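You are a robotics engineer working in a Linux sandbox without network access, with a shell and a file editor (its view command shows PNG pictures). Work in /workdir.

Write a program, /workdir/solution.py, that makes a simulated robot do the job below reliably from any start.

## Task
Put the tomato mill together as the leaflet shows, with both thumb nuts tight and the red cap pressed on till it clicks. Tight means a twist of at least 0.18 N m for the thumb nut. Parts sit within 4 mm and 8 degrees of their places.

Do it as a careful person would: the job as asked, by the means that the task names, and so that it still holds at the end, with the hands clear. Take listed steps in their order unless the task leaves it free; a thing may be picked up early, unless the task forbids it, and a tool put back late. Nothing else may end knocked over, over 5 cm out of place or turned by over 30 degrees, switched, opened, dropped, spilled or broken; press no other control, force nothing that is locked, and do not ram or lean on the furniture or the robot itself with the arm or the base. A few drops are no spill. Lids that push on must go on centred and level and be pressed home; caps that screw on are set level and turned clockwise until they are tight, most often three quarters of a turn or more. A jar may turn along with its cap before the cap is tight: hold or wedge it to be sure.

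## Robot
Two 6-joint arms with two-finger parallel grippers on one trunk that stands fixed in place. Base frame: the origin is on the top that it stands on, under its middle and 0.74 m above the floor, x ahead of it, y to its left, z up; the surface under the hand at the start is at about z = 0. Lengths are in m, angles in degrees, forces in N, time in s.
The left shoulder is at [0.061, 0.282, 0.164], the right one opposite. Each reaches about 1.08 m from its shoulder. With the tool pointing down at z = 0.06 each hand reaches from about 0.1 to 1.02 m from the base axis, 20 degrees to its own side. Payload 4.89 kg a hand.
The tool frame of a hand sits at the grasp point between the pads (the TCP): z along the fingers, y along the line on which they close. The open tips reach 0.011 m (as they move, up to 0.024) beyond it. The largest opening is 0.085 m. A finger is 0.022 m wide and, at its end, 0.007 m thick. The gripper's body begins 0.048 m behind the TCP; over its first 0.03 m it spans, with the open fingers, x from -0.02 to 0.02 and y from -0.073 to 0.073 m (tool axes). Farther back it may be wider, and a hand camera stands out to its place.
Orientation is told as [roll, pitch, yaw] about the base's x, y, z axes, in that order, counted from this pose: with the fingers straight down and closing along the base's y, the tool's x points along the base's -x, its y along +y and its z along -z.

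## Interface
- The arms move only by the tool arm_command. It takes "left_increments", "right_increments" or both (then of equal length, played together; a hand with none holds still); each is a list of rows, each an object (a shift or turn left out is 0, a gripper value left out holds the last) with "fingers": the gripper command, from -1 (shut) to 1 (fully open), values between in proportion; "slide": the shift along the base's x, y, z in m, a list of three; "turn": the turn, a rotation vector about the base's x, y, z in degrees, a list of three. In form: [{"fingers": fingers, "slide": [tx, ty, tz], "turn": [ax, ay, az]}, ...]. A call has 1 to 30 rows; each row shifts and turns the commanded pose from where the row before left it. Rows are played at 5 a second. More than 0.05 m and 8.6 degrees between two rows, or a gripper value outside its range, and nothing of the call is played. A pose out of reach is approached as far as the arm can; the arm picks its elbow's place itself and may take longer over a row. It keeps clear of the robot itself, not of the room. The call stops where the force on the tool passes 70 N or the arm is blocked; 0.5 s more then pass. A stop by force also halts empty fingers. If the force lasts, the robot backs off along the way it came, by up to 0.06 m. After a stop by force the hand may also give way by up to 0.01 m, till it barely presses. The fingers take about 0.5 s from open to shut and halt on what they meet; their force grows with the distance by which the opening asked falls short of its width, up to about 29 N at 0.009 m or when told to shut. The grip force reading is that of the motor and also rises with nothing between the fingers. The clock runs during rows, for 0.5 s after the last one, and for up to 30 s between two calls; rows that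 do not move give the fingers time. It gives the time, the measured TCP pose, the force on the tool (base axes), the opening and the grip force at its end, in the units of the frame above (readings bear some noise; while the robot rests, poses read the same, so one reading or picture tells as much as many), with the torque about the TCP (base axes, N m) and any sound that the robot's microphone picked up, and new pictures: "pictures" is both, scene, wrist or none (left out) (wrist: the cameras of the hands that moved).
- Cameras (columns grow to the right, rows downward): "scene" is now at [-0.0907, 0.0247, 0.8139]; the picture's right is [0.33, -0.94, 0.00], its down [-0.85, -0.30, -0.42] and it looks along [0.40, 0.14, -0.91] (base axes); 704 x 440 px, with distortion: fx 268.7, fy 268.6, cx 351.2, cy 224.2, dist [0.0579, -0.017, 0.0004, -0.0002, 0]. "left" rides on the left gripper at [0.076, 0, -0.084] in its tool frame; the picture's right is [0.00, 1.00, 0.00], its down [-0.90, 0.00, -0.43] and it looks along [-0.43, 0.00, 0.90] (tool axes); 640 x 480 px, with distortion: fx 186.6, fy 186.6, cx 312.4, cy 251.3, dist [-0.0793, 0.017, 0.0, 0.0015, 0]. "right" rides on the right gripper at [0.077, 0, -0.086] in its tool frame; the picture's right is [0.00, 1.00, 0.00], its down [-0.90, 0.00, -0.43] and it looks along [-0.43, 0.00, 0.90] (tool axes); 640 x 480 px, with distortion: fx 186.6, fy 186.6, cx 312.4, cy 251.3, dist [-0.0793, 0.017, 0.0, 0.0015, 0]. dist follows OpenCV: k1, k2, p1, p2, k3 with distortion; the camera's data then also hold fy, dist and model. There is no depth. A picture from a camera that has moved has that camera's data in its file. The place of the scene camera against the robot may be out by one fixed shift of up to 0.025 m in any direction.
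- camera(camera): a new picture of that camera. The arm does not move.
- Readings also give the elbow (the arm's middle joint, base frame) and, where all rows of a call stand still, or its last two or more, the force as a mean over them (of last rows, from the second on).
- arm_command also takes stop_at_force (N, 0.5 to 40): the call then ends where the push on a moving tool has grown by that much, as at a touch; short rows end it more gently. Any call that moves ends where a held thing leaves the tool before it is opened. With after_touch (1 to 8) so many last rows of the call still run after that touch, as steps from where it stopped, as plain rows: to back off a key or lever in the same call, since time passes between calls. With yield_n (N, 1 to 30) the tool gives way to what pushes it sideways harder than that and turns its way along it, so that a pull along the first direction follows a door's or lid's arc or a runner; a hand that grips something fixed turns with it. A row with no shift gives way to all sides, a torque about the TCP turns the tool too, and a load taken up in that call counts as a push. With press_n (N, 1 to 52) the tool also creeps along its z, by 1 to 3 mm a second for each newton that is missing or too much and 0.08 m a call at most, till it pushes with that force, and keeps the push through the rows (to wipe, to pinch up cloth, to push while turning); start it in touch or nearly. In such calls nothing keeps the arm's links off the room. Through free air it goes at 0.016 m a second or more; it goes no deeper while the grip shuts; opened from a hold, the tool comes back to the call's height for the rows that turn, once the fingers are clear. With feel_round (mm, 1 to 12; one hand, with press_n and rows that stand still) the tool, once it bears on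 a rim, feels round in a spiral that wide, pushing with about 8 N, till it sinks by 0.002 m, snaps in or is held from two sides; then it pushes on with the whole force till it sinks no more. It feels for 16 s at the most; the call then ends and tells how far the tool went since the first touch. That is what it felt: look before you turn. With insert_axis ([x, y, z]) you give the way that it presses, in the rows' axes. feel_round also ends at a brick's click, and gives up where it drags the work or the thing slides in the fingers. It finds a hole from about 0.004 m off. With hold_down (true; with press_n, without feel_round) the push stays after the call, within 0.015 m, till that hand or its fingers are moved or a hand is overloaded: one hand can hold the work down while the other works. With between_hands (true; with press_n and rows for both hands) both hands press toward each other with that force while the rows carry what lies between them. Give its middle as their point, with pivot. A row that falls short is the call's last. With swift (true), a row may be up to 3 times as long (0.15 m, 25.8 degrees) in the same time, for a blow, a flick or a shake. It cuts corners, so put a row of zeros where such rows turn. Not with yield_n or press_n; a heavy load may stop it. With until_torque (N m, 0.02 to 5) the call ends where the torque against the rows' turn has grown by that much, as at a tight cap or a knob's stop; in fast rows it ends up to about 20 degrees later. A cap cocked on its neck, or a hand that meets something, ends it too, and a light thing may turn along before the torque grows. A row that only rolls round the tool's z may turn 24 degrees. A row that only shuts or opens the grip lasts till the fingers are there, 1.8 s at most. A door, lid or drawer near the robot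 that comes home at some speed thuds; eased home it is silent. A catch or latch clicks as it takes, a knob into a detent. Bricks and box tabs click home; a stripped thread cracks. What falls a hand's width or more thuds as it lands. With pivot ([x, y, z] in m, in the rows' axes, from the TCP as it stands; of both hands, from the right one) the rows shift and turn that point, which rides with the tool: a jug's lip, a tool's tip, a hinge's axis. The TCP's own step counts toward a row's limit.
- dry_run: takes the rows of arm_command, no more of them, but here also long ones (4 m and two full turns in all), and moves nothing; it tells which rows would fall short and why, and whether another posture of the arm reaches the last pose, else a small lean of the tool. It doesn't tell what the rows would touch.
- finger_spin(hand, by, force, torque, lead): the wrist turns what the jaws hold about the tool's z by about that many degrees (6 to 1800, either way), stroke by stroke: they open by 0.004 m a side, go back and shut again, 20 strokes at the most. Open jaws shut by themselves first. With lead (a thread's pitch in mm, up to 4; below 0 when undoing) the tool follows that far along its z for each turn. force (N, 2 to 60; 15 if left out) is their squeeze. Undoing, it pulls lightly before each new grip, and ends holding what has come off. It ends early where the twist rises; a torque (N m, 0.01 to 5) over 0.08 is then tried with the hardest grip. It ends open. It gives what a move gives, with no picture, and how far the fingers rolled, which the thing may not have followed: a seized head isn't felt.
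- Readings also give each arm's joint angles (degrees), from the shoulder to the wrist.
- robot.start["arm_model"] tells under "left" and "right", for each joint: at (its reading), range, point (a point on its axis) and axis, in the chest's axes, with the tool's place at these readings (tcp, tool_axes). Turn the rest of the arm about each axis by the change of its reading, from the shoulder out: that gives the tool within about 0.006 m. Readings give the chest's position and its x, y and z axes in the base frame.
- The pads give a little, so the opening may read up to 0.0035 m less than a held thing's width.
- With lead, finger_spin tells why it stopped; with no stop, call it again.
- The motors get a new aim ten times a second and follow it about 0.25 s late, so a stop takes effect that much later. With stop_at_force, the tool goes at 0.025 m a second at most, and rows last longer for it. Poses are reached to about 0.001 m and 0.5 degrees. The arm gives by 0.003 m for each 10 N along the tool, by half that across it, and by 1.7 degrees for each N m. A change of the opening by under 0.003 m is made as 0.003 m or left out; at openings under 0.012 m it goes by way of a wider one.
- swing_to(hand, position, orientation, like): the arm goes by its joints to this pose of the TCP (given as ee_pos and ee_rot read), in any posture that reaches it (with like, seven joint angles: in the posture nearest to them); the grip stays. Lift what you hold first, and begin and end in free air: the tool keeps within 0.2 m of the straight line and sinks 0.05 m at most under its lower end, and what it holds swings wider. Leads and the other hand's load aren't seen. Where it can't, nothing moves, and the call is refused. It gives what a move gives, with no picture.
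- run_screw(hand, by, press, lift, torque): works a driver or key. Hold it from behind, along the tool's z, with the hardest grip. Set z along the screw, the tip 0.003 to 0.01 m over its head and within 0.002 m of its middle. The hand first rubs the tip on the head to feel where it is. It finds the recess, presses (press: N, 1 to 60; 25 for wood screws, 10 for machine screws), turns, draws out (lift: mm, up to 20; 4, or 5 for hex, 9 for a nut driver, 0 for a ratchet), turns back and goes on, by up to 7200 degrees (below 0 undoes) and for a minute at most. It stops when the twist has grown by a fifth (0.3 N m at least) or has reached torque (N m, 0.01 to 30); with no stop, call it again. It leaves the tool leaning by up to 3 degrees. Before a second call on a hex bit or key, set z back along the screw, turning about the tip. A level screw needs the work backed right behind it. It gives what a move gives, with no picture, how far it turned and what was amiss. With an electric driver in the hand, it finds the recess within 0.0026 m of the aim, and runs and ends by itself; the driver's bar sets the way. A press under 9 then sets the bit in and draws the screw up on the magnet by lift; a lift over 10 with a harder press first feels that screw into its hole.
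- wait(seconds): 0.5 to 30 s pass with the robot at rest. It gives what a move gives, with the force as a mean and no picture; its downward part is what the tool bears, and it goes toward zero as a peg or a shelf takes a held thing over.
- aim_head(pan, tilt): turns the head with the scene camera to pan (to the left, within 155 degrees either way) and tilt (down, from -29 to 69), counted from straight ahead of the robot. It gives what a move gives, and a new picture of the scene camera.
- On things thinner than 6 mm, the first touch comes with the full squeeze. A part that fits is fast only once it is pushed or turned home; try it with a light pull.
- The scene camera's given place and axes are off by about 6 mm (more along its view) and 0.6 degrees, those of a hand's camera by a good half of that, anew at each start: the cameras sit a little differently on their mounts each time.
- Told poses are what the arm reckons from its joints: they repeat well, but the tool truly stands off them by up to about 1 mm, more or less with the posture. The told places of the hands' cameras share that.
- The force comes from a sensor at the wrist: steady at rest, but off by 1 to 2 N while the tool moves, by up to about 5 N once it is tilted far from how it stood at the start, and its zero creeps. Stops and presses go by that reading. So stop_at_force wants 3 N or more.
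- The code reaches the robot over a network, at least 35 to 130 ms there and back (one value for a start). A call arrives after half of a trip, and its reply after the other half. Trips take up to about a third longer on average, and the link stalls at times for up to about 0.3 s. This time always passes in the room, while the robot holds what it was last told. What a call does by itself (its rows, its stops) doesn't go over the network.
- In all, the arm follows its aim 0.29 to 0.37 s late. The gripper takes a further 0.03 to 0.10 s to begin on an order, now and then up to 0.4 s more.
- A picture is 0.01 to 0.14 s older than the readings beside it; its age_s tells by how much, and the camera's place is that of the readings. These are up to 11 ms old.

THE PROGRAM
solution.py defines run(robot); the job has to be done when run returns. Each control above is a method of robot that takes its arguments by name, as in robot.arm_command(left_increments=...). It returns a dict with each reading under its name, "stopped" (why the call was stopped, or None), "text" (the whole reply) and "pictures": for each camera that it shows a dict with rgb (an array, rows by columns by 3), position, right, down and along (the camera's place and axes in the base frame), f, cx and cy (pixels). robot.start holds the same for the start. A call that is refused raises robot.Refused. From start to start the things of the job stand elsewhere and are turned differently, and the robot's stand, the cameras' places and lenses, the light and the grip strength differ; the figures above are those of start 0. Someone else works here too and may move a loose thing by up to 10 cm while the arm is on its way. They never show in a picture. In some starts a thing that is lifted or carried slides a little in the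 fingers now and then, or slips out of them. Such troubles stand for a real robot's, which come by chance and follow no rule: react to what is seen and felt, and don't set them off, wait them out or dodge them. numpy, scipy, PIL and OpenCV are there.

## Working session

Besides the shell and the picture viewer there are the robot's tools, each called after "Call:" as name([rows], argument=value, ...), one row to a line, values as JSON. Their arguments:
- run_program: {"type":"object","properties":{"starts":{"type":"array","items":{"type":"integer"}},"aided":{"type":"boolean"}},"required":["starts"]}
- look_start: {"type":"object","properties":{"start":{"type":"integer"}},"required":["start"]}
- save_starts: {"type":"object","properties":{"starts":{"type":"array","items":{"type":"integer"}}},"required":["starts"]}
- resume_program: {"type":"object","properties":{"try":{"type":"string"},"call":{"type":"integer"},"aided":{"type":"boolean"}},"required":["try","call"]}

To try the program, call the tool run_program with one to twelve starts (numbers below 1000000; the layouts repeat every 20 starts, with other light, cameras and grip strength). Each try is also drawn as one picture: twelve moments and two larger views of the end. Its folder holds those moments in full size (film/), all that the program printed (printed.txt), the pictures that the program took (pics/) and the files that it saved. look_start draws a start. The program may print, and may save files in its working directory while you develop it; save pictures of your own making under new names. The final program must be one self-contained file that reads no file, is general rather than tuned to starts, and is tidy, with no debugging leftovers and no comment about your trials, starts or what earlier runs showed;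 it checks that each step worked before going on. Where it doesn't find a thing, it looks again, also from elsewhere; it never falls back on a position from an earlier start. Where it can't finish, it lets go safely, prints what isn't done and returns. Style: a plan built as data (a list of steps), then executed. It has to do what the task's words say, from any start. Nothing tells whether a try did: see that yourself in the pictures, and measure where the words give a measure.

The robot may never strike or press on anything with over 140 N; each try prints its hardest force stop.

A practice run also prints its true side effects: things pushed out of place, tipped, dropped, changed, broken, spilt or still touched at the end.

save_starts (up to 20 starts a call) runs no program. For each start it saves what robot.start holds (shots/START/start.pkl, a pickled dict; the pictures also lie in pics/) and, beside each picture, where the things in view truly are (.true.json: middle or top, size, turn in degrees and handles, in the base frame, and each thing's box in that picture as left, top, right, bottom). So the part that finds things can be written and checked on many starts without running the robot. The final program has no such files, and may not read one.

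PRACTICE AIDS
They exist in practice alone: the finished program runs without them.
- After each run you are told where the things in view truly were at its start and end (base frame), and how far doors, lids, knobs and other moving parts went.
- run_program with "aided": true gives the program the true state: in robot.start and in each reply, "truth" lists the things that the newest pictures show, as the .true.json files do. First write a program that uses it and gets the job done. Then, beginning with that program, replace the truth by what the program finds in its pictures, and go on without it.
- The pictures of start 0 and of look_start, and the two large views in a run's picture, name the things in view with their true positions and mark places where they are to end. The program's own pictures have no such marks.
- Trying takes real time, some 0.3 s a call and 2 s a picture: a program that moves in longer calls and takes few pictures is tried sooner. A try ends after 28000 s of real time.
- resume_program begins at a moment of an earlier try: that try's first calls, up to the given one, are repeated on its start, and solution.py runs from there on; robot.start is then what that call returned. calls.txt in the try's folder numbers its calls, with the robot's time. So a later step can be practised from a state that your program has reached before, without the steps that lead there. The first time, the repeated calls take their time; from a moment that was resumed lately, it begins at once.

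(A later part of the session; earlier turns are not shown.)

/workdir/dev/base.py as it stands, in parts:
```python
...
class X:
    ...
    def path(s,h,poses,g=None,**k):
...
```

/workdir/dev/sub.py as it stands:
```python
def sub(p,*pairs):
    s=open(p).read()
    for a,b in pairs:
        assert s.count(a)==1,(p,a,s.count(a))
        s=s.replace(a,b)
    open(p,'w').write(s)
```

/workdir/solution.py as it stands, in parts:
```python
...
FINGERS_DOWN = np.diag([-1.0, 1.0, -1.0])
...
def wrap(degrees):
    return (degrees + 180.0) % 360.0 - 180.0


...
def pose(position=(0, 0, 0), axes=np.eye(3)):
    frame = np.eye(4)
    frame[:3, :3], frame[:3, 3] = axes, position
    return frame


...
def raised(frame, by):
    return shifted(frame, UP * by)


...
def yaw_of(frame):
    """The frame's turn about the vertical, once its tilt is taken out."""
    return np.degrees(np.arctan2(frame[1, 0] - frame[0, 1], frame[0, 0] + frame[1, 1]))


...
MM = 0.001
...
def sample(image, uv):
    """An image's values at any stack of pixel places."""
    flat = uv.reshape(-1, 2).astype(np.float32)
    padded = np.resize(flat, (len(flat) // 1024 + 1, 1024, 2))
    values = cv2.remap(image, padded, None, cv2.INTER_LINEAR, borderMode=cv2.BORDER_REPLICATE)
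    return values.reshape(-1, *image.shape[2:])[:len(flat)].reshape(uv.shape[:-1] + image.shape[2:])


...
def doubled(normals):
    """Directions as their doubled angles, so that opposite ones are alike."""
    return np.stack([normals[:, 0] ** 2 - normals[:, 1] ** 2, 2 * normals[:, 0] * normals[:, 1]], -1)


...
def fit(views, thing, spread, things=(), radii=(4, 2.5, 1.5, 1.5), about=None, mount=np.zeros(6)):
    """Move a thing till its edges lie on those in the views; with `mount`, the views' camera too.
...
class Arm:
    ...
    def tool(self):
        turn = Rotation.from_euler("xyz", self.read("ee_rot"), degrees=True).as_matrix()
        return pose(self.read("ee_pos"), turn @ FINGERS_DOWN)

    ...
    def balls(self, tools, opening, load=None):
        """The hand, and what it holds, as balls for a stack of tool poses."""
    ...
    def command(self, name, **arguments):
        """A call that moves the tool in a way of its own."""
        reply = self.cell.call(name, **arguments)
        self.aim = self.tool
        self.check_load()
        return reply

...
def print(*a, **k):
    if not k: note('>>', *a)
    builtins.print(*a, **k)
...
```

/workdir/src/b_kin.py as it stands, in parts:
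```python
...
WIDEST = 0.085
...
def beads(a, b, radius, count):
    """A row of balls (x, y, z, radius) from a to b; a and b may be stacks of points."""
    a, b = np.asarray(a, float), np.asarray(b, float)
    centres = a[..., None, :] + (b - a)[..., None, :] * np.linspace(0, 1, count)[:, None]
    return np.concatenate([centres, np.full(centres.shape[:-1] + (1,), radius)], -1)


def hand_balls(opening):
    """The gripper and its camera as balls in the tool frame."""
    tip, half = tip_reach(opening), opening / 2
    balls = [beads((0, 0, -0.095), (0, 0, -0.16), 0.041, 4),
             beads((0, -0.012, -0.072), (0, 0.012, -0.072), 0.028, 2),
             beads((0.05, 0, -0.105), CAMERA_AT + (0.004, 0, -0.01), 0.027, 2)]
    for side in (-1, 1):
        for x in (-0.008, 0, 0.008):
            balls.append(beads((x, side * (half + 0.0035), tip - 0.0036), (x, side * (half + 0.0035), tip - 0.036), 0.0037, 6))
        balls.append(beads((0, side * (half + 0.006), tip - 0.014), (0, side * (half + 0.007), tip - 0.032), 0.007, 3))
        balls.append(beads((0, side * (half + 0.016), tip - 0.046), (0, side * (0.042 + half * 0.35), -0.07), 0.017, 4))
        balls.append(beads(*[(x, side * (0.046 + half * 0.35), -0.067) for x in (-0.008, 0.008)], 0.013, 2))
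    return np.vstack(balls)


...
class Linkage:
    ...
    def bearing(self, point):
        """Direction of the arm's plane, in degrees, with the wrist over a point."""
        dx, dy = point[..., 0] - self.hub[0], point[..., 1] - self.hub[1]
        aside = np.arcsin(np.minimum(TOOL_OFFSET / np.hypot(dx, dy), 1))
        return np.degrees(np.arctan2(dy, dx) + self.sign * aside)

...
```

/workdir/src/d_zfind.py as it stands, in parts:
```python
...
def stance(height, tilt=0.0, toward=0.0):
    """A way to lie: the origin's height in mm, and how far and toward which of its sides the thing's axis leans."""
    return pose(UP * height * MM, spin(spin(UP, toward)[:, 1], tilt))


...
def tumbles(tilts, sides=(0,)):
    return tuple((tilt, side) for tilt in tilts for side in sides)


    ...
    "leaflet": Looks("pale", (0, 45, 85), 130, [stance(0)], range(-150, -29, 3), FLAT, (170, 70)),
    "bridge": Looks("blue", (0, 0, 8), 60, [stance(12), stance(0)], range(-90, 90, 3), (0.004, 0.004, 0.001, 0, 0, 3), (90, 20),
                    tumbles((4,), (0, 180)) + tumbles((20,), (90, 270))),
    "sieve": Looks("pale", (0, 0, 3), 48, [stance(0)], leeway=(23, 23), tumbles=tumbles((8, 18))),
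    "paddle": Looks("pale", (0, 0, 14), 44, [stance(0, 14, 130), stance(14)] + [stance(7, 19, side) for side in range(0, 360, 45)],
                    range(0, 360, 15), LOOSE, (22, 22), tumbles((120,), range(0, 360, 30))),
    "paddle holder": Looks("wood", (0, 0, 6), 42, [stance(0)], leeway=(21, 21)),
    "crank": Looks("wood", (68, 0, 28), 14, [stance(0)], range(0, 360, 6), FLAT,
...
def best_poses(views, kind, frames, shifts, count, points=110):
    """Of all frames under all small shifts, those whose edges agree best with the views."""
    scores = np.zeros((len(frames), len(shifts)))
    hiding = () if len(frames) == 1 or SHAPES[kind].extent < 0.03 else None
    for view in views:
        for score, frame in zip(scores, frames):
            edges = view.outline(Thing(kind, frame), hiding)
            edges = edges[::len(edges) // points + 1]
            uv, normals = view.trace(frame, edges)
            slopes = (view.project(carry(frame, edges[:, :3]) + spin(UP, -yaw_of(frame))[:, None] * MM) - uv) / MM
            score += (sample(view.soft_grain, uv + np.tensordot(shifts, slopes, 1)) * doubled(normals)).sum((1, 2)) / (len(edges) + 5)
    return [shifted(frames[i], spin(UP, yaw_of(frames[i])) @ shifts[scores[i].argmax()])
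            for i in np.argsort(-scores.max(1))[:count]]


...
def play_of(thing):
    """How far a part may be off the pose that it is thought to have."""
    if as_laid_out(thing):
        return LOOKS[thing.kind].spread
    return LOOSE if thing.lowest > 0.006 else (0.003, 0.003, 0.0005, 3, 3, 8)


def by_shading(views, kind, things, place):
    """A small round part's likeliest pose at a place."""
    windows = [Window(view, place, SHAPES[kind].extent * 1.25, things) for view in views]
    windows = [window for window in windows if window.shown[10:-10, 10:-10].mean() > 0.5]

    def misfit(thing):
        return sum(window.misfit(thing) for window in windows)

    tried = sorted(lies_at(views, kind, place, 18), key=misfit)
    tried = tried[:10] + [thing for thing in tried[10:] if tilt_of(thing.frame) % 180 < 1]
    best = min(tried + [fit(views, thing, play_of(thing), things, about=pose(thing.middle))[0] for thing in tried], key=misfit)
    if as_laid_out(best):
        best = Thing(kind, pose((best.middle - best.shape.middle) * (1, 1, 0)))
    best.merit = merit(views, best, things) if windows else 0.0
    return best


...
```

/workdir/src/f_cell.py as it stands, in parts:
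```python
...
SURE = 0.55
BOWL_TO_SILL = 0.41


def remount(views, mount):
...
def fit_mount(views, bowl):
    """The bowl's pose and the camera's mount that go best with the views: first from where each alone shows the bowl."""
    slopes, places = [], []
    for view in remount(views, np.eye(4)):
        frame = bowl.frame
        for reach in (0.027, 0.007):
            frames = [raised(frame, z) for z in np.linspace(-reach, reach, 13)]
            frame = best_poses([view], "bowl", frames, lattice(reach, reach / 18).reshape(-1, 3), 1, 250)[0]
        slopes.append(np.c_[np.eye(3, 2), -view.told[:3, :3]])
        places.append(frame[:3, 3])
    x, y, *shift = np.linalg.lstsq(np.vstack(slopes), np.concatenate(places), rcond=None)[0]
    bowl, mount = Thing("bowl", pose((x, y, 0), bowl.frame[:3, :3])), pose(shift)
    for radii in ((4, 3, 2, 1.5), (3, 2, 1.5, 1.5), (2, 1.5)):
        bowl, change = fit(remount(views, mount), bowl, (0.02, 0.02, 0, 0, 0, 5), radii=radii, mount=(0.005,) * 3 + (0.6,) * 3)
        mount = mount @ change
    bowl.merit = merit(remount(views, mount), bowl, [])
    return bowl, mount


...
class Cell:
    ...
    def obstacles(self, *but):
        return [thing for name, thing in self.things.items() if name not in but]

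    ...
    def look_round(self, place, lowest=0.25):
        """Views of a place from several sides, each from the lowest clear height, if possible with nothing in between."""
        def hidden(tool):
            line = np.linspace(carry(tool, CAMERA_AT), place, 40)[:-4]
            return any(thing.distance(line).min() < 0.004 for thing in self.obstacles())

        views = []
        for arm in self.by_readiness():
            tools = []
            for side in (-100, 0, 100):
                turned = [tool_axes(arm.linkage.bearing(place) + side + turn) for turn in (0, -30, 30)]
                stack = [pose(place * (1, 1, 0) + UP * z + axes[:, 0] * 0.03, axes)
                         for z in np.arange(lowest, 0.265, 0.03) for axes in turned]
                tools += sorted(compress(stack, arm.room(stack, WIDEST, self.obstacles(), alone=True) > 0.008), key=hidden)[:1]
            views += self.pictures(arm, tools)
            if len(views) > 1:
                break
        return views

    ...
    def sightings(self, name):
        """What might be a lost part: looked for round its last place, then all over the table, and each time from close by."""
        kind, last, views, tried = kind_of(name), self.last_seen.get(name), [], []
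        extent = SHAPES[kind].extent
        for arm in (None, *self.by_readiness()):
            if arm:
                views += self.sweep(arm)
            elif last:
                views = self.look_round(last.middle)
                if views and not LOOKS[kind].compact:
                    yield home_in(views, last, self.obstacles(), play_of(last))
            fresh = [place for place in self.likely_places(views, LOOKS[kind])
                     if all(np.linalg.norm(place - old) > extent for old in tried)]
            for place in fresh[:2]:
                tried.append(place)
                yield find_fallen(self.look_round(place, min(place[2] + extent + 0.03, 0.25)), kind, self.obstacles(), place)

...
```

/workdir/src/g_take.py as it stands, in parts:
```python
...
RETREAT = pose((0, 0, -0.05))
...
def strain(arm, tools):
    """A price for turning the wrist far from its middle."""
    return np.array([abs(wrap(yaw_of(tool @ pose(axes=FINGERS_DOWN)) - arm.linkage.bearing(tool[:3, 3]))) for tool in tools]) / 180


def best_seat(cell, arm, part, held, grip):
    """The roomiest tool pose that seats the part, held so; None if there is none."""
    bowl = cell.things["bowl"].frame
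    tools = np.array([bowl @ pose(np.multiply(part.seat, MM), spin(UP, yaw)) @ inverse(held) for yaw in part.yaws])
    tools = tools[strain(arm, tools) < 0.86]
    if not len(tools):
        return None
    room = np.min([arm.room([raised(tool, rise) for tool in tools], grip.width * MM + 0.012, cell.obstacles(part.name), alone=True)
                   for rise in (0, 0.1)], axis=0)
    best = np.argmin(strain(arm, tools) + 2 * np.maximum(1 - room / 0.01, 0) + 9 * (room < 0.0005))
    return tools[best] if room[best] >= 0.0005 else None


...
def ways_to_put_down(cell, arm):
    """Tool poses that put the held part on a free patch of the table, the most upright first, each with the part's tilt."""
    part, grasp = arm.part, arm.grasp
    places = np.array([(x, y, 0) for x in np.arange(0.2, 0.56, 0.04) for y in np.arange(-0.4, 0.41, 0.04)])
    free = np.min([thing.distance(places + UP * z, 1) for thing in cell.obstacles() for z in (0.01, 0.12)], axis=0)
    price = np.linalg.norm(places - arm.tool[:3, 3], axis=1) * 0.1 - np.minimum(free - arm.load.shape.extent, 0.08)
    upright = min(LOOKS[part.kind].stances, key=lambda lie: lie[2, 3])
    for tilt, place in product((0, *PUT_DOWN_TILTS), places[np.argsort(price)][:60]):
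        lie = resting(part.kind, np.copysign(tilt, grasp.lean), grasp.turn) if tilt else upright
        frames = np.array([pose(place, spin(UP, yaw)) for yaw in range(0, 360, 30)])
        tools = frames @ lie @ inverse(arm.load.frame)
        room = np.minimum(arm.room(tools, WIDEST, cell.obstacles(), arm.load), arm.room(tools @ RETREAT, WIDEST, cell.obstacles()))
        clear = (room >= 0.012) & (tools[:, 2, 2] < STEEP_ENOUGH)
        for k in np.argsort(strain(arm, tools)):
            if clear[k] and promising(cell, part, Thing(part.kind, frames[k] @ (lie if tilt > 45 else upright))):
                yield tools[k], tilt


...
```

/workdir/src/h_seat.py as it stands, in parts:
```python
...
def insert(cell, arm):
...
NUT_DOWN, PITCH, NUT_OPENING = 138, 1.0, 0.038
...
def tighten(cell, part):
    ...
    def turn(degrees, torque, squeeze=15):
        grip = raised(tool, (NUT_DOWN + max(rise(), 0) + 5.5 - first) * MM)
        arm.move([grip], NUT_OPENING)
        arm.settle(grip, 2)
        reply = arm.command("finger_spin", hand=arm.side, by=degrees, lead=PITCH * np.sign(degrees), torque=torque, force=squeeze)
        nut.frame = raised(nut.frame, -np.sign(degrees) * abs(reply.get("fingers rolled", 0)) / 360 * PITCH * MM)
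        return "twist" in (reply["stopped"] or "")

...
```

```bash
cd /workdir; python3 - <<'E'
import sys; sys.path.insert(0,'dev')
from sub import sub
sub('src/b_kin.py',("""        for x in (-0.008, 0, 0.008):
            balls.append(beads((x, side * (half + 0.0035), tip - 0.0036), (x, side * (half + 0.0035), tip - 0.036), 0.0037, 6))
""","""        pad = side * (half + 0.0035)
        balls += [beads((x, pad, tip - 0.0036), (x, pad, tip - 0.036), 0.0037, 6) for x in (-0.008, 0, 0.008)]
"""))
sub('src/d_zfind.py',("""range(-90, 90, 3), (0.004, 0.004, 0.001, 0, 0, 3), (90, 20),
                    tumbles((4,)""","""range(-90, 90, 3), (0.004, 0.004, 0.001, 0, 0, 3),
                    (90, 20), tumbles((4,)"""),
("""44, [stance(0, 14, 130), stance(14)] + [stance(7, 19, side) for side in range(0, 360, 45)],
""","""44,
                    [stance(0, 14, 130), stance(14)] + [stance(7, 19, side) for side in range(0, 360, 45)],
"""),
("""            score += (sample(view.soft_grain, uv + np.tensordot(shifts, slopes, 1)) * doubled(normals)).sum((1, 2)) / (len(edges) + 5)
""","""            grain = sample(view.soft_grain, uv + np.tensordot(shifts, slopes, 1))
            score += (grain * doubled(normals)).sum((1, 2)) / (len(edges) + 5)
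"""),
("""    best = min(tried + [fit(views, thing, play_of(thing), things, about=pose(thing.middle))[0] for thing in tried], key=misfit)
""","""    tried += [fit(views, thing, play_of(thing), things, about=pose(thing.middle))[0] for thing in tried]
    best = min(tried, key=misfit)
"""))
sub('src/f_cell.py',("radii=radii, mount=(0.005,) * 3 + (0.6,) * 3)","radii=radii, mount=MOUNT_PLAY)"),
("BOWL_TO_SILL = 0.41\n","BOWL_TO_SILL = 0.41\nMOUNT_PLAY = (0.005, 0.005, 0.005, 0.6, 0.6, 0.6)\n"),
("""                tools += sorted(compress(stack, arm.room(stack, WIDEST, self.obstacles(), alone=True) > 0.008), key=hidden)[:1]
""","""                clear = arm.room(stack, WIDEST, self.obstacles(), alone=True) > 0.008
                tools += sorted(compress(stack, clear), key=hidden)[:1]
"""),
("looked for round its last place, then all over the table, and each time from close by.","looked for round its last place, then all over the table, and from close by."))
sub('src/g_take.py',("""    return np.array([abs(wrap(yaw_of(tool @ pose(axes=FINGERS_DOWN)) - arm.linkage.bearing(tool[:3, 3]))) for tool in tools]) / 180
""","""    turns = [yaw_of(tool @ pose(axes=FINGERS_DOWN)) - arm.linkage.bearing(tool[:3, 3]) for tool in tools]
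    return np.abs(wrap(np.array(turns))) / 180
"""),
("""    room = np.min([arm.room([raised(tool, rise) for tool in tools], grip.width * MM + 0.012, cell.obstacles(part.name), alone=True)
                   for rise in (0, 0.1)], axis=0)
""","""    opening, others = grip.width * MM + 0.012, cell.obstacles(part.name)
    room = np.min([arm.room([raised(tool, z) for tool in tools], opening, others, alone=True) for z in (0, 0.1)], axis=0)
"""),
("""        room = np.minimum(arm.room(tools, WIDEST, cell.obstacles(), arm.load), arm.room(tools @ RETREAT, WIDEST, cell.obstacles()))
""","""        room = np.minimum(arm.room(tools, WIDEST, cell.obstacles(), arm.load),
                          arm.room(tools @ RETREAT, WIDEST, cell.obstacles()))
"""))
sub('src/h_seat.py',("""        reply = arm.command("finger_spin", hand=arm.side, by=degrees, lead=PITCH * np.sign(degrees), torque=torque, force=squeeze)
        nut.frame = raised(nut.frame, -np.sign(degrees) * abs(reply.get("fingers rolled", 0)) / 360 * PITCH * MM)
""","""        lead = PITCH * np.sign(degrees)
        reply = arm.command("finger_spin", hand=arm.side, by=degrees, lead=lead, torque=torque, force=squeeze)
        nut.frame = raised(nut.frame, -lead * MM * abs(reply.get("fingers rolled", 0)) / 360)
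"""))
E
dev/build.sh; awk 'length>126{print FILENAME": "FNR": "$0}' src/*.py; cd dev; time python3 t_plan.py 2>&1 | tail -22 | cut -c1-200; cd ..; dev/build.sh solution.py; python3 -c "import solution; print(len(solution.PLAN))"; cp -r src bak/src_032; cp solution.py bak/solution_032.py; rm -rf __pycache__
```

```text
0 5.6s sie:r0 pad:r0 spr:r9 bri:r0 nut:r0 nut:r0 cra:l0 cap:l18
1 6.2s sie:l18 pad:l-9 spr:l0 bri:l-9*(3.0) nut:l0 nut:l0 cra:l0 cap:l0
2 5.5s sie:l-9 pad:l0 spr:l0 bri:l0* nut:l0 nut:l0 cra:r0 cap:r0
3 5.4s sie:r0 pad:r0 spr:r9 bri:r0* nut:r0 nut:l0 cra:l0 cap:l0
4 5.5s sie:r9 pad:r18 spr:r0 bri:r0 nut:l0 nut:l0 cra:l18 cap:l0
5 5.8s sie:r0 pad:r18 spr:r0 bri:r0* nut:r0 nut:r0 cra:r0 cap:r0
6 5.6s sie:r0 pad:r0 spr:r9 bri:r0* nut:r0 nut:r0 cra:l18(5.3) cap:l0
7 5.7s sie:l0 pad:l-9 spr:l9 bri:l0* nut:l0 nut:l0 cra:l0 cap:l0
8 5.6s sie:r0 pad:l9 spr:l-9 bri:l0 nut:l0 nut:l0 cra:l0 cap:l0
9 5.6s sie:r0 pad:r27 spr:r0 bri:r0* nut:r0 nut:r0 cra:l0 cap:l27
10 5.8s sie:l0 pad:l-9 spr:l-9 bri:l-9* nut:l0 nut:l0 cra:l0 cap:l0
11 5.4s sie:r0 pad:r27 spr:l0 bri:l0 nut:l0 nut:l0 cra:l18 cap:l18
12 6.4s sie:r0 pad:r-9 spr:r0 bri:r0 nut:r0 nut:r0 cra:l0 cap:l0
13 6.8s sie:r0 pad:r9 spr:r0 bri:r0 nut:r0 nut:l0 cra:l9* RELAY cap:l0
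14 5.9s sie:r0 pad:r0 spr:r0 bri:r0 nut:r0 nut:r0 cra:l0* RELAY cap:r0
15 5.7s sie:l-9 pad:l-9 spr:l0 bri:l0 nut:l18 RELAY nut:l0 cra:l0 cap:l0
16 5.5s sie:r9 pad:r-9 spr:r0 bri:r18*(3.0) nut:r0 nut:r0 cra:l0 cap:l0
17 5.7s sie:l0 pad:l9 spr:l18 bri:l0 nut:l0 nut:l0 cra:l0 cap:l0
18 5.7s sie:l-9 pad:l0 spr:l0 bri:l9* nut:l0 nut:l0 cra:l0 cap:l0
19 5.3s sie:l-9 pad:l9 spr:l0 bri:l0 nut:l0 nut:l0 cra:l18* RELAY cap:l0
13
real	1m55.194s
user	1m48.301s
sys	0m6.105s
```

Call:
run_program(starts=[126,127,128,129,130,131,132,133,134,135,136,137], aided=false)

```text
start 126: the program ran to its end; ended at 411 s after 213 calls; force stops 0; side effects: none; picture: runs/032_start126/film.png
truly, at the start (base frame, m): sieve plate middle [0.083, 0.25, 0.01], turned 26.0 degrees; mill paddle middle [0.457, 0.119, 0.044], turned 172.0 degrees; coil spring middle [0.221, 0.376, 0.016], turned 124.0 degrees; mill bridge middle [0.315, -0.127, 0.016], turned -1.0 degrees; mill crank middle [0.234, -0.425, 0.023], turned 32.0 degrees; thumb nut middle [0.262, -0.204, 0.008], turned 69.0 degrees; thumb nut middle [0.309, -0.289, 0.008], turned 157.0 degrees; crank cap middle [0.386, 0.365, 0.009], turned -1.0 degrees; leaflet middle [0.642, 0.146, 0.133], turned -94.0 degrees; paddle holder middle [0.385, 0.255, 0.014], turned -90.0 degrees; bridge holder middle [0.315, -0.127, 0.006], turned -91.0 degrees; mill bowl middle [0.29, 0.05, 0.077], turned -90.0 degrees
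truly, at the end (base frame, m): sieve plate middle [0.29, 0.049, 0.08], turned -5.0 degrees; mill paddle middle [0.289, 0.049, 0.12], turned -152.0 degrees; coil spring middle [0.289, 0.049, 0.113], turned 48.0 degrees; mill bridge middle [0.287, 0.048, 0.146], turned 31.0 degrees; mill crank middle [0.234, -0.425, 0.023], turned 32.0 degrees; thumb nut middle [0.217, -0.044, 0.01], turned -114.0 degrees; thumb nut middle [0.309, -0.289, 0.008], turned 157.0 degrees; crank cap middle [0.386, 0.365, 0.009], turned -1.0 degrees; mill bowl middle [0.29, 0.05, 0.077], turned -90.0 degrees; bridge holder middle [0.315, -0.127, 0.006], turned -91.0 degrees; paddle holder middle [0.385, 0.255, 0.014], turned -90.0 degrees
Trouble in 'tighten the first thumb nut': the first nut does not come tight.
Trouble in 'tighten the first thumb nut': the first nut does not come tight.
Trouble in 'tighten the first thumb nut': the first nut does not come tight.
Not done: tighten the first thumb nut; put the second thumb nut on its stud; tighten the second thumb nut; put the crank on the shaft; put the cap on the shaft; press the cap till it clicks; look the mill over and stand clear.

start 127: the program ran to its end; ended at 749 s after 244 calls; force stops 0; side effects: none; picture: runs/032_start127/film.png
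truly, at the start (base frame, m): sieve plate middle [0.271, 0.199, 0.01], turned 173.0 degrees; mill paddle middle [0.526, 0.254, 0.043], turned 68.0 degrees; coil spring middle [0.479, 0.032, 0.016], turned 17.0 degrees; mill bridge middle [0.385, -0.186, 0.016], turned 16.0 degrees; mill crank middle [0.352, -0.317, 0.023], turned 91.0 degrees; thumb nut middle [0.442, -0.366, 0.008], turned -30.0 degrees; thumb nut middle [0.519, -0.352, 0.008], turned -65.0 degrees; crank cap middle [0.423, 0.336, 0.009], turned -166.0 degrees; mill bowl middle [0.34, 0.0, 0.077], turned -90.0 degrees; leaflet middle [0.688, -0.063, 0.133], turned -88.0 degrees; bridge holder middle [0.385, -0.186, 0.006], turned -74.0 degrees; paddle holder middle [0.457, 0.205, 0.014], turned -107.0 degrees
truly, at the end (base frame, m): sieve plate middle [0.34, 0.0, 0.08], turned 143.0 degrees; mill paddle middle [0.341, 0.0, 0.12], turned -90.0 degrees; coil spring middle [0.341, 0.0, 0.113], turned 137.0 degrees; mill bridge middle [0.34, 0.0, 0.134], turned -90.0 degrees; mill crank middle [0.34, -0.036, 0.164], turned -90.0 degrees; thumb nut middle [0.34, -0.102, 0.146], turned -47.0 degrees; thumb nut middle [0.339, 0.102, 0.146], turned -71.0 degrees; crank cap middle [0.341, -0.001, 0.164], turned 179.0 degrees
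The tomato mill is put together.

start 128: the program ran to its end; ended at 802 s after 249 calls; force stops 0; side effects: none; picture: runs/032_start128/film.png
truly, at the start (base frame, m): sieve plate middle [0.169, 0.248, 0.01], turned -102.0 degrees; mill paddle middle [0.552, 0.422, 0.044], turned -92.0 degrees; coil spring middle [0.302, 0.444, 0.016], turned -29.0 degrees; mill bridge middle [0.265, -0.072, 0.016], turned 9.0 degrees; mill crank middle [0.452, -0.314, 0.023], turned -102.0 degrees; thumb nut middle [0.363, -0.24, 0.008], turned -32.0 degrees; thumb nut middle [0.375, -0.167, 0.008], turned 63.0 degrees; crank cap middle [0.373, 0.312, 0.009], turned -47.0 degrees; leaflet middle [0.652, 0.021, 0.133], turned -98.0 degrees; mill bowl middle [0.34, 0.1, 0.077], turned -90.0 degrees; paddle holder middle [0.459, 0.352, 0.014], turned -105.0 degrees; bridge holder middle [0.265, -0.072, 0.006], turned -81.0 degrees
truly, at the end (base frame, m): sieve plate middle [0.339, 0.1, 0.08], turned -131.0 degrees; mill paddle middle [0.339, 0.1, 0.12], turned -89.0 degrees; coil spring middle [0.339, 0.1, 0.113], turned -88.0 degrees; mill bridge middle [0.34, 0.099, 0.134], turned -90.0 degrees; mill crank middle [0.339, 0.065, 0.164], turned -89.0 degrees; thumb nut middle [0.339, 0.202, 0.146], turned -9.0 degrees; thumb nut middle [0.34, -0.002, 0.146], turned 51.0 degrees; crank cap middle [0.339, 0.1, 0.164], turned -46.0 degrees
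The tomato mill is put together.

start 129: the program did not end by itself; ended at 77 s after 34 calls; force stops 0; side effects: none; picture: runs/032_start129/film.png
truly, at the start (base frame, m): sieve plate middle [0.15, 0.288, 0.01], turned -103.0 degrees; mill paddle middle [0.369, 0.504, 0.044], turned 13.0 degrees; coil spring middle [0.306, 0.304, 0.016], turned -91.0 degrees; mill bridge middle [0.331, -0.083, 0.016], turned 17.0 degrees; mill crank middle [0.134, -0.194, 0.023], turned 73.0 degrees; thumb nut middle [0.345, -0.266, 0.008], turned 94.0 degrees; thumb nut middle [0.435, -0.213, 0.008], turned -149.0 degrees; crank cap middle [0.207, 0.441, 0.009], turned -136.0 degrees; leaflet middle [0.654, 0.03, 0.133], turned -103.0 degrees; paddle holder middle [0.435, 0.305, 0.014], turned -90.0 degrees; mill bowl middle [0.34, 0.1, 0.077], turned -90.0 degrees; bridge holder middle [0.331, -0.083, 0.006], turned -73.0 degrees
truly, at the end (base frame, m): sieve plate middle [0.15, 0.288, 0.01], turned -103.0 degrees; mill paddle middle [0.369, 0.504, 0.044], turned 13.0 degrees; coil spring middle [0.306, 0.304, 0.016], turned -91.0 degrees; mill bridge middle [0.331, -0.083, 0.016], turned 17.0 degrees; mill crank middle [0.134, -0.194, 0.023], turned 73.0 degrees; thumb nut middle [0.345, -0.266, 0.008], turned 94.0 degrees; thumb nut middle [0.435, -0.213, 0.008], turned -149.0 degrees; crank cap middle [0.207, 0.441, 0.009], turned -136.0 degrees; mill bowl middle [0.34, 0.1, 0.077], turned -90.0 degrees; paddle holder middle [0.435, 0.305, 0.014], turned -90.0 degrees; bridge holder middle [0.331, -0.083, 0.006], turned -73.0 degrees; leaflet middle [0.654, 0.03, 0.133], turned -103.0 degrees

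start 130: the program ran to its end; ended at 736 s after 249 calls; force stops 0; side effects: none; picture: runs/032_start130/film.png
truly, at the start (base frame, m): sieve plate middle [0.112, 0.14, 0.01], turned -25.0 degrees; mill paddle middle [0.369, 0.168, 0.051], turned 97.0 degrees; coil spring middle [0.206, 0.254, 0.016], turned 124.0 degrees; mill bridge middle [0.314, -0.226, 0.016], turned 4.0 degrees; mill crank middle [0.112, -0.267, 0.023], turned -97.0 degrees; thumb nut middle [0.468, -0.224, 0.008], turned 12.0 degrees; thumb nut middle [0.354, -0.301, 0.008], turned 35.0 degrees; crank cap middle [0.349, 0.306, 0.009], turned -25.0 degrees; leaflet middle [0.632, -0.172, 0.133], turned -90.0 degrees; mill bowl middle [0.29, -0.05, 0.077], turned -90.0 degrees; paddle holder middle [0.368, 0.202, 0.014], turned -80.0 degrees; bridge holder middle [0.314, -0.226, 0.006], turned -86.0 degrees
truly, at the end (base frame, m): sieve plate middle [0.289, -0.051, 0.08], turned -23.0 degrees; mill paddle middle [0.289, -0.051, 0.12], turned -89.0 degrees; coil spring middle [0.288, -0.051, 0.113], turned 141.0 degrees; mill bridge middle [0.29, -0.051, 0.134], turned -89.0 degrees; mill crank middle [0.29, -0.086, 0.164], turned -89.0 degrees; thumb nut middle [0.29, -0.153, 0.146], turned -5.0 degrees; thumb nut middle [0.289, 0.051, 0.146], turned 37.0 degrees; crank cap middle [0.289, -0.051, 0.164], turned -26.0 degrees
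The tomato mill is put together.

start 131: the program ran to its end; ended at 1280 s after 777 calls; force stops 0; side effects: none; picture: runs/032_start131/film.png
truly, at the start (base frame, m): sieve plate middle [0.154, 0.271, 0.01], turned -163.0 degrees; mill paddle middle [0.507, 0.425, 0.044], turned -101.0 degrees; coil spring middle [0.361, 0.53, 0.016], turned -89.0 degrees; mill bridge middle [0.277, -0.031, 0.016], turned -5.0 degrees; mill crank middle [0.493, 0.082, 0.023], turned 9.0 degrees; thumb nut middle [0.45, -0.163, 0.008], turned 148.0 degrees; thumb nut middle [0.341, -0.133, 0.008], turned 35.0 degrees; crank cap middle [0.243, 0.447, 0.009], turned -142.0 degrees; leaflet middle [0.684, 0.104, 0.133], turned -81.0 degrees; paddle holder middle [0.404, 0.379, 0.014], turned -114.0 degrees
truly, at the end (base frame, m): sieve plate middle [0.351, 0.14, 0.08], turned 168.0 degrees; mill paddle middle [0.351, 0.139, 0.12], turned -104.0 degrees; coil spring middle [0.35, 0.139, 0.113], turned -163.0 degrees; mill bridge middle [0.35, 0.138, 0.134], turned -110.0 degrees; mill crank middle [0.493, 0.082, 0.023], turned 9.0 degrees; thumb nut middle [0.45, -0.163, 0.008], turned 148.0 degrees; thumb nut middle [0.352, 0.082, 0.104], turned 152.0 degrees; crank cap middle [0.243, 0.447, 0.009], turned -142.0 degrees; mill bowl middle [0.351, 0.138, 0.077], turned -99.0 degrees; bridge holder middle [0.277, -0.031, 0.006], turned -95.0 degrees; leaflet middle [0.684, 0.104, 0.133], turned -81.0 degrees; paddle holder middle [0.404, 0.379, 0.014], turned -114.0 degrees
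Trouble in 'lay the bridge over the shaft and the studs': the bridge does not go home.
Trouble in 'lay the bridge over the shaft and the studs': the bridge does not go home.
Trouble in 'lay the bridge over the shaft and the studs': the bridge does not go home.
Trouble in 'tighten the first thumb nut': the first nut does not come tight.
Trouble in 'tighten the first thumb nut': the first nut does not come tight.
Trouble in 'tighten the first thumb nut': the first nut does not come tight.
Not done: tighten the first thumb nut; put the second thumb nut on its stud; tighten the second thumb nut; put the crank on the shaft; put the cap on the shaft; press the cap till it clicks; look the mill over and stand clear.

start 132: the program ran to its end; ended at 812 s after 256 calls; force stops 0; side effects: none; picture: runs/032_start132/film.png
truly, at the start (base frame, m): sieve plate middle [0.101, 0.208, 0.01], turned -70.0 degrees; mill paddle middle [0.357, 0.372, 0.044], turned 91.0 degrees; coil spring middle [0.193, 0.087, 0.016], turned 75.0 degrees; mill bridge middle [0.391, -0.182, 0.016], turned 0.0 degrees; mill crank middle [0.229, -0.281, 0.023], turned -48.0 degrees; thumb nut middle [0.483, -0.245, 0.008], turned -107.0 degrees; thumb nut middle [0.555, -0.033, 0.008], turned 49.0 degrees; crank cap middle [0.489, 0.104, 0.009], turned 72.0 degrees; leaflet middle [0.698, -0.118, 0.133], turned -90.0 degrees; paddle holder middle [0.435, 0.205, 0.014], turned -90.0 degrees; bridge holder middle [0.391, -0.182, 0.006], turned -90.0 degrees; mill bowl middle [0.34, 0.0, 0.077], turned -90.0 degrees
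truly, at the end (base frame, m): sieve plate middle [0.34, 0.0, 0.08], turned -101.0 degrees; mill paddle middle [0.34, 0.0, 0.12], turned -90.0 degrees; coil spring middle [0.339, 0.0, 0.113], turned 105.0 degrees; mill bridge middle [0.34, 0.0, 0.134], turned 90.0 degrees; mill crank middle [0.339, -0.035, 0.164], turned -90.0 degrees; thumb nut middle [0.34, 0.102, 0.146], turned -82.0 degrees; thumb nut middle [0.34, -0.102, 0.146], turned 36.0 degrees; crank cap middle [0.34, 0.0, 0.164], turned 87.0 degrees
The tomato mill is put together.

start 133: the program ran to its end; ended at 805 s after 266 calls; force stops 0; side effects: none; picture: runs/032_start133/film.png
truly, at the start (base frame, m): sieve plate middle [0.135, 0.246, 0.01], turned -91.0 degrees; mill paddle middle [0.38, 0.235, 0.044], turned -52.0 degrees; coil spring middle [0.16, 0.105, 0.016], turned -15.0 degrees; mill bridge middle [0.291, -0.189, 0.016], turned -10.0 degrees; mill crank middle [0.48, -0.019, 0.023], turned -85.0 degrees; thumb nut middle [0.516, -0.183, 0.008], turned 165.0 degrees; thumb nut middle [0.165, -0.278, 0.008], turned 180.0 degrees; crank cap middle [0.469, 0.09, 0.009], turned -155.0 degrees; paddle holder middle [0.442, 0.222, 0.014], turned -96.0 degrees; leaflet middle [0.707, 0.002, 0.133], turned -90.0 degrees; mill bowl middle [0.34, 0.0, 0.077], turned -90.0 degrees; bridge holder middle [0.291, -0.189, 0.006], turned -100.0 degrees
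truly, at the end (base frame, m): sieve plate middle [0.34, 0.001, 0.08], turned -119.0 degrees; mill paddle middle [0.34, 0.001, 0.12], turned -89.0 degrees; coil spring middle [0.341, 0.001, 0.113], turned -44.0 degrees; mill bridge middle [0.34, 0.001, 0.134], turned 90.0 degrees; mill crank middle [0.34, -0.034, 0.164], turned -90.0 degrees; thumb nut middle [0.339, 0.103, 0.146], turned 153.0 degrees; thumb nut middle [0.34, -0.101, 0.146], turned -170.0 degrees; crank cap middle [0.34, 0.001, 0.164], turned -35.0 degrees
The tomato mill is put together.

start 134: the program ran to its end; ended at 973 s after 325 calls; force stops 0; side effects: none; picture: runs/032_start134/film.png
truly, at the start (base frame, m): sieve plate middle [0.117, 0.212, 0.01], turned -90.0 degrees; mill paddle middle [0.37, 0.246, 0.059], turned -78.0 degrees; coil spring middle [0.413, 0.099, 0.016], turned -61.0 degrees; mill bridge middle [0.369, -0.188, 0.016], turned -18.0 degrees; mill crank middle [0.094, -0.274, 0.023], turned 73.0 degrees; thumb nut middle [0.384, -0.329, 0.008], turned -163.0 degrees; thumb nut middle [0.315, -0.28, 0.008], turned 76.0 degrees; crank cap middle [0.252, 0.314, 0.009], turned 52.0 degrees; leaflet middle [0.606, 0.024, 0.133], turned -88.0 degrees; bridge holder middle [0.369, -0.188, 0.006], turned -108.0 degrees; mill bowl middle [0.29, 0.0, 0.077], turned -90.0 degrees; paddle holder middle [0.37, 0.246, 0.014], turned -78.0 degrees
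truly, at the end (base frame, m): sieve plate middle [0.29, 0.0, 0.08], turned -112.0 degrees; mill paddle middle [0.29, 0.0, 0.12], turned -90.0 degrees; coil spring middle [0.29, 0.001, 0.113], turned 165.0 degrees; mill bridge middle [0.29, 0.001, 0.134], turned 90.0 degrees; mill crank middle [0.29, -0.035, 0.164], turned -90.0 degrees; thumb nut middle [0.289, -0.102, 0.146], turned -139.0 degrees; thumb nut middle [0.29, 0.102, 0.146], turned 118.0 degrees; crank cap middle [0.29, 0.0, 0.164], turned 81.0 degrees
Trouble in 'lay the sieve plate in the bowl': it slipped out of the fingers.
Trouble in 'lay the sieve plate in the bowl': it slipped out of the fingers.
The tomato mill is put together.

start 135: the program ran to its end; ended at 771 s after 270 calls; force stops 0; side effects: none; picture: runs/032_start135/film.png
truly, at the start (base frame, m): sieve plate middle [0.069, 0.179, 0.01], turned 52.0 degrees; mill paddle middle [0.418, 0.165, 0.052], turned 81.0 degrees; coil spring middle [0.306, 0.31, 0.016], turned -111.0 degrees; mill bridge middle [0.388, -0.266, 0.016], turned -15.0 degrees; mill crank middle [0.302, -0.422, 0.023], turned -134.0 degrees; thumb nut middle [0.416, -0.019, 0.008], turned -74.0 degrees; thumb nut middle [0.219, -0.241, 0.008], turned -9.0 degrees; crank cap middle [0.222, 0.152, 0.009], turned 124.0 degrees; leaflet middle [0.604, 0.069, 0.133], turned -89.0 degrees; mill bowl middle [0.29, -0.05, 0.077], turned -90.0 degrees; paddle holder middle [0.368, 0.175, 0.014], turned -98.0 degrees; bridge holder middle [0.388, -0.266, 0.006], turned -105.0 degrees
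truly, at the end (base frame, m): sieve plate middle [0.29, -0.05, 0.08], turned 67.0 degrees; mill paddle middle [0.289, -0.05, 0.12], turned -89.0 degrees; coil spring middle [0.289, -0.05, 0.113], turned -154.0 degrees; mill bridge middle [0.29, -0.051, 0.134], turned -90.0 degrees; mill crank middle [0.29, -0.085, 0.164], turned -89.0 degrees; thumb nut middle [0.29, 0.052, 0.146], turned 7.0 degrees; thumb nut middle [0.29, -0.152, 0.146], turned -17.0 degrees; crank cap middle [0.289, -0.05, 0.164], turned 155.0 degrees
The tomato mill is put together.

start 136: the program ran to its end; ended at 798 s after 260 calls; force stops 0; side effects: none; picture: runs/032_start136/film.png
truly, at the start (base frame, m): sieve plate middle [0.192, 0.381, 0.01], turned -93.0 degrees; mill paddle middle [0.457, 0.292, 0.044], turned 162.0 degrees; coil spring middle [0.148, 0.193, 0.016], turned -131.0 degrees; mill bridge middle [0.319, -0.077, 0.016], turned -14.0 degrees; mill crank middle [0.217, -0.298, 0.023], turned -99.0 degrees; thumb nut middle [0.433, -0.214, 0.008], turned 91.0 degrees; thumb nut middle [0.265, -0.195, 0.008], turned 168.0 degrees; crank cap middle [0.337, 0.458, 0.009], turned 43.0 degrees; leaflet middle [0.64, 0.058, 0.133], turned -90.0 degrees; mill bowl middle [0.34, 0.1, 0.077], turned -90.0 degrees; paddle holder middle [0.387, 0.298, 0.014], turned -130.0 degrees
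truly, at the end (base frame, m): sieve plate middle [0.339, 0.099, 0.08], turned 157.0 degrees; mill paddle middle [0.339, 0.099, 0.12], turned -90.0 degrees; coil spring middle [0.339, 0.098, 0.113], turned -153.0 degrees; mill bridge middle [0.339, 0.099, 0.134], turned 90.0 degrees; mill crank middle [0.339, 0.063, 0.164], turned -90.0 degrees; thumb nut middle [0.34, 0.201, 0.146], turned 106.0 degrees; thumb nut middle [0.339, -0.003, 0.146], turned -180.0 degrees; crank cap middle [0.339, 0.098, 0.164], turned 13.0 degrees
The tomato mill is put together.

start 137: the program ran to its end; ended at 843 s after 311 calls; force stops 0; side effects: none; picture: runs/032_start137/film.png
truly, at the start (base frame, m): sieve plate middle [0.339, 0.241, 0.01], turned 62.0 degrees; mill paddle middle [0.542, 0.318, 0.044], turned -85.0 degrees; coil spring middle [0.244, 0.404, 0.016], turned -104.0 degrees; mill bridge middle [0.399, -0.229, 0.016], turned -32.0 degrees; mill crank middle [0.487, -0.068, 0.023], turned 120.0 degrees; thumb nut middle [0.124, -0.079, 0.008], turned -113.0 degrees; thumb nut middle [0.184, -0.284, 0.008], turned -138.0 degrees; crank cap middle [0.464, 0.422, 0.009], turned -131.0 degrees; leaflet middle [0.679, -0.007, 0.133], turned -94.0 degrees; mill bowl middle [0.34, 0.0, 0.077], turned -90.0 degrees; bridge holder middle [0.399, -0.229, 0.006], turned -122.0 degrees; paddle holder middle [0.484, 0.196, 0.014], turned -77.0 degrees
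truly, at the end (base frame, m): sieve plate middle [0.341, 0.0, 0.08], turned 32.0 degrees; mill paddle middle [0.341, 0.0, 0.12], turned -90.0 degrees; coil spring middle [0.341, 0.001, 0.113], turned 47.0 degrees; mill bridge middle [0.341, 0.001, 0.134], turned -89.0 degrees; mill crank middle [0.342, -0.035, 0.164], turned -89.0 degrees; thumb nut middle [0.339, 0.102, 0.146], turned 33.0 degrees; thumb nut middle [0.341, -0.102, 0.146], turned -128.0 degrees; crank cap middle [0.341, 0.0, 0.164], turned -145.0 degrees
Trouble in 'put the first thumb nut on its stud': the first nut is not between the fingers.
The tomato mill is put together.
```

```bash
cd /workdir/runs; ls 032_start129; cat 032_start129/printed.txt; tail -8 032_start129/calls.txt | cut -c1-250; ls 032_start129/pics | tail; ls 032_start126/pics | wc -l; cat 032_start126/calls.txt | cut -c1-200 | sed -n '60,125p'
```

```text
calls.txt
film
film.png
pics
printed.txt
solution.py
27 65.5 s arm_command
28 65.6 s camera
29 69.1 s arm_command
30 69.2 s camera
31 72.7 s arm_command
32 72.8 s camera
33 76.5 s arm_command
34 76.6 s camera
034_left.json
034_left.png
036_left.json
036_left.png
039_left.json
039_left.png
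041_left.json
041_left.png
044_left.json
044_left.png
70
60 167.3 s arm_command
61 169.9 s arm_command
62 170.1 s camera
63 171.2 s arm_command
64 174.9 s arm_command
65 175.9 s arm_command
66 177.0 s arm_command
67 178.3 s arm_command
68 182.1 s arm_command
69 182.3 s camera
70 183.4 s arm_command
71 187.6 s arm_command
72 187.7 s camera
73 189.0 s arm_command
74 192.7 s arm_command
75 193.8 s arm_command
76 195.6 s arm_command
77 196.9 s arm_command
78 197.0 s camera
79 199.0 s arm_command
80 202.2 s arm_command
81 202.4 s camera
82 203.4 s arm_command
83 206.0 s arm_command
84 206.9 s arm_command
85 208.1 s arm_command
86 209.4 s arm_command
87 212.7 s arm_command
88 212.8 s camera
89 214.0 s arm_command
90 215.1 s arm_command
91 215.2 s camera
92 216.5 s arm_command
93 223.2 s arm_command
94 227.8 s arm_command
95 228.9 s arm_command
96 230.7 s arm_command
97 232.1 s arm_command
98 232.2 s camera
99 233.9 s arm_command
100 236.9 s arm_command
101 237.0 s camera
102 238.1 s arm_command
103 240.8 s arm_command
104 241.8 s arm_command
105 243.2 s arm_command
106 244.5 s arm_command
107 248.0 s arm_command
108 248.1 s camera
109 250.1 s arm_command
110 251.3 s arm_command
111 251.4 s camera
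112 252.6 s arm_command
113 253.6 s arm_command
114 258.0 s arm_command
115 259.8 s arm_command
116 261.1 s arm_command
117 262.1 s arm_command
118 263.0 s arm_command
119 266.3 s arm_command
120 267.5 s arm_command
121 269.1 s arm_command
122 270.4 s arm_command
123 270.5 s camera
124 272.5 s arm_command
125 275.5 s arm_command
```

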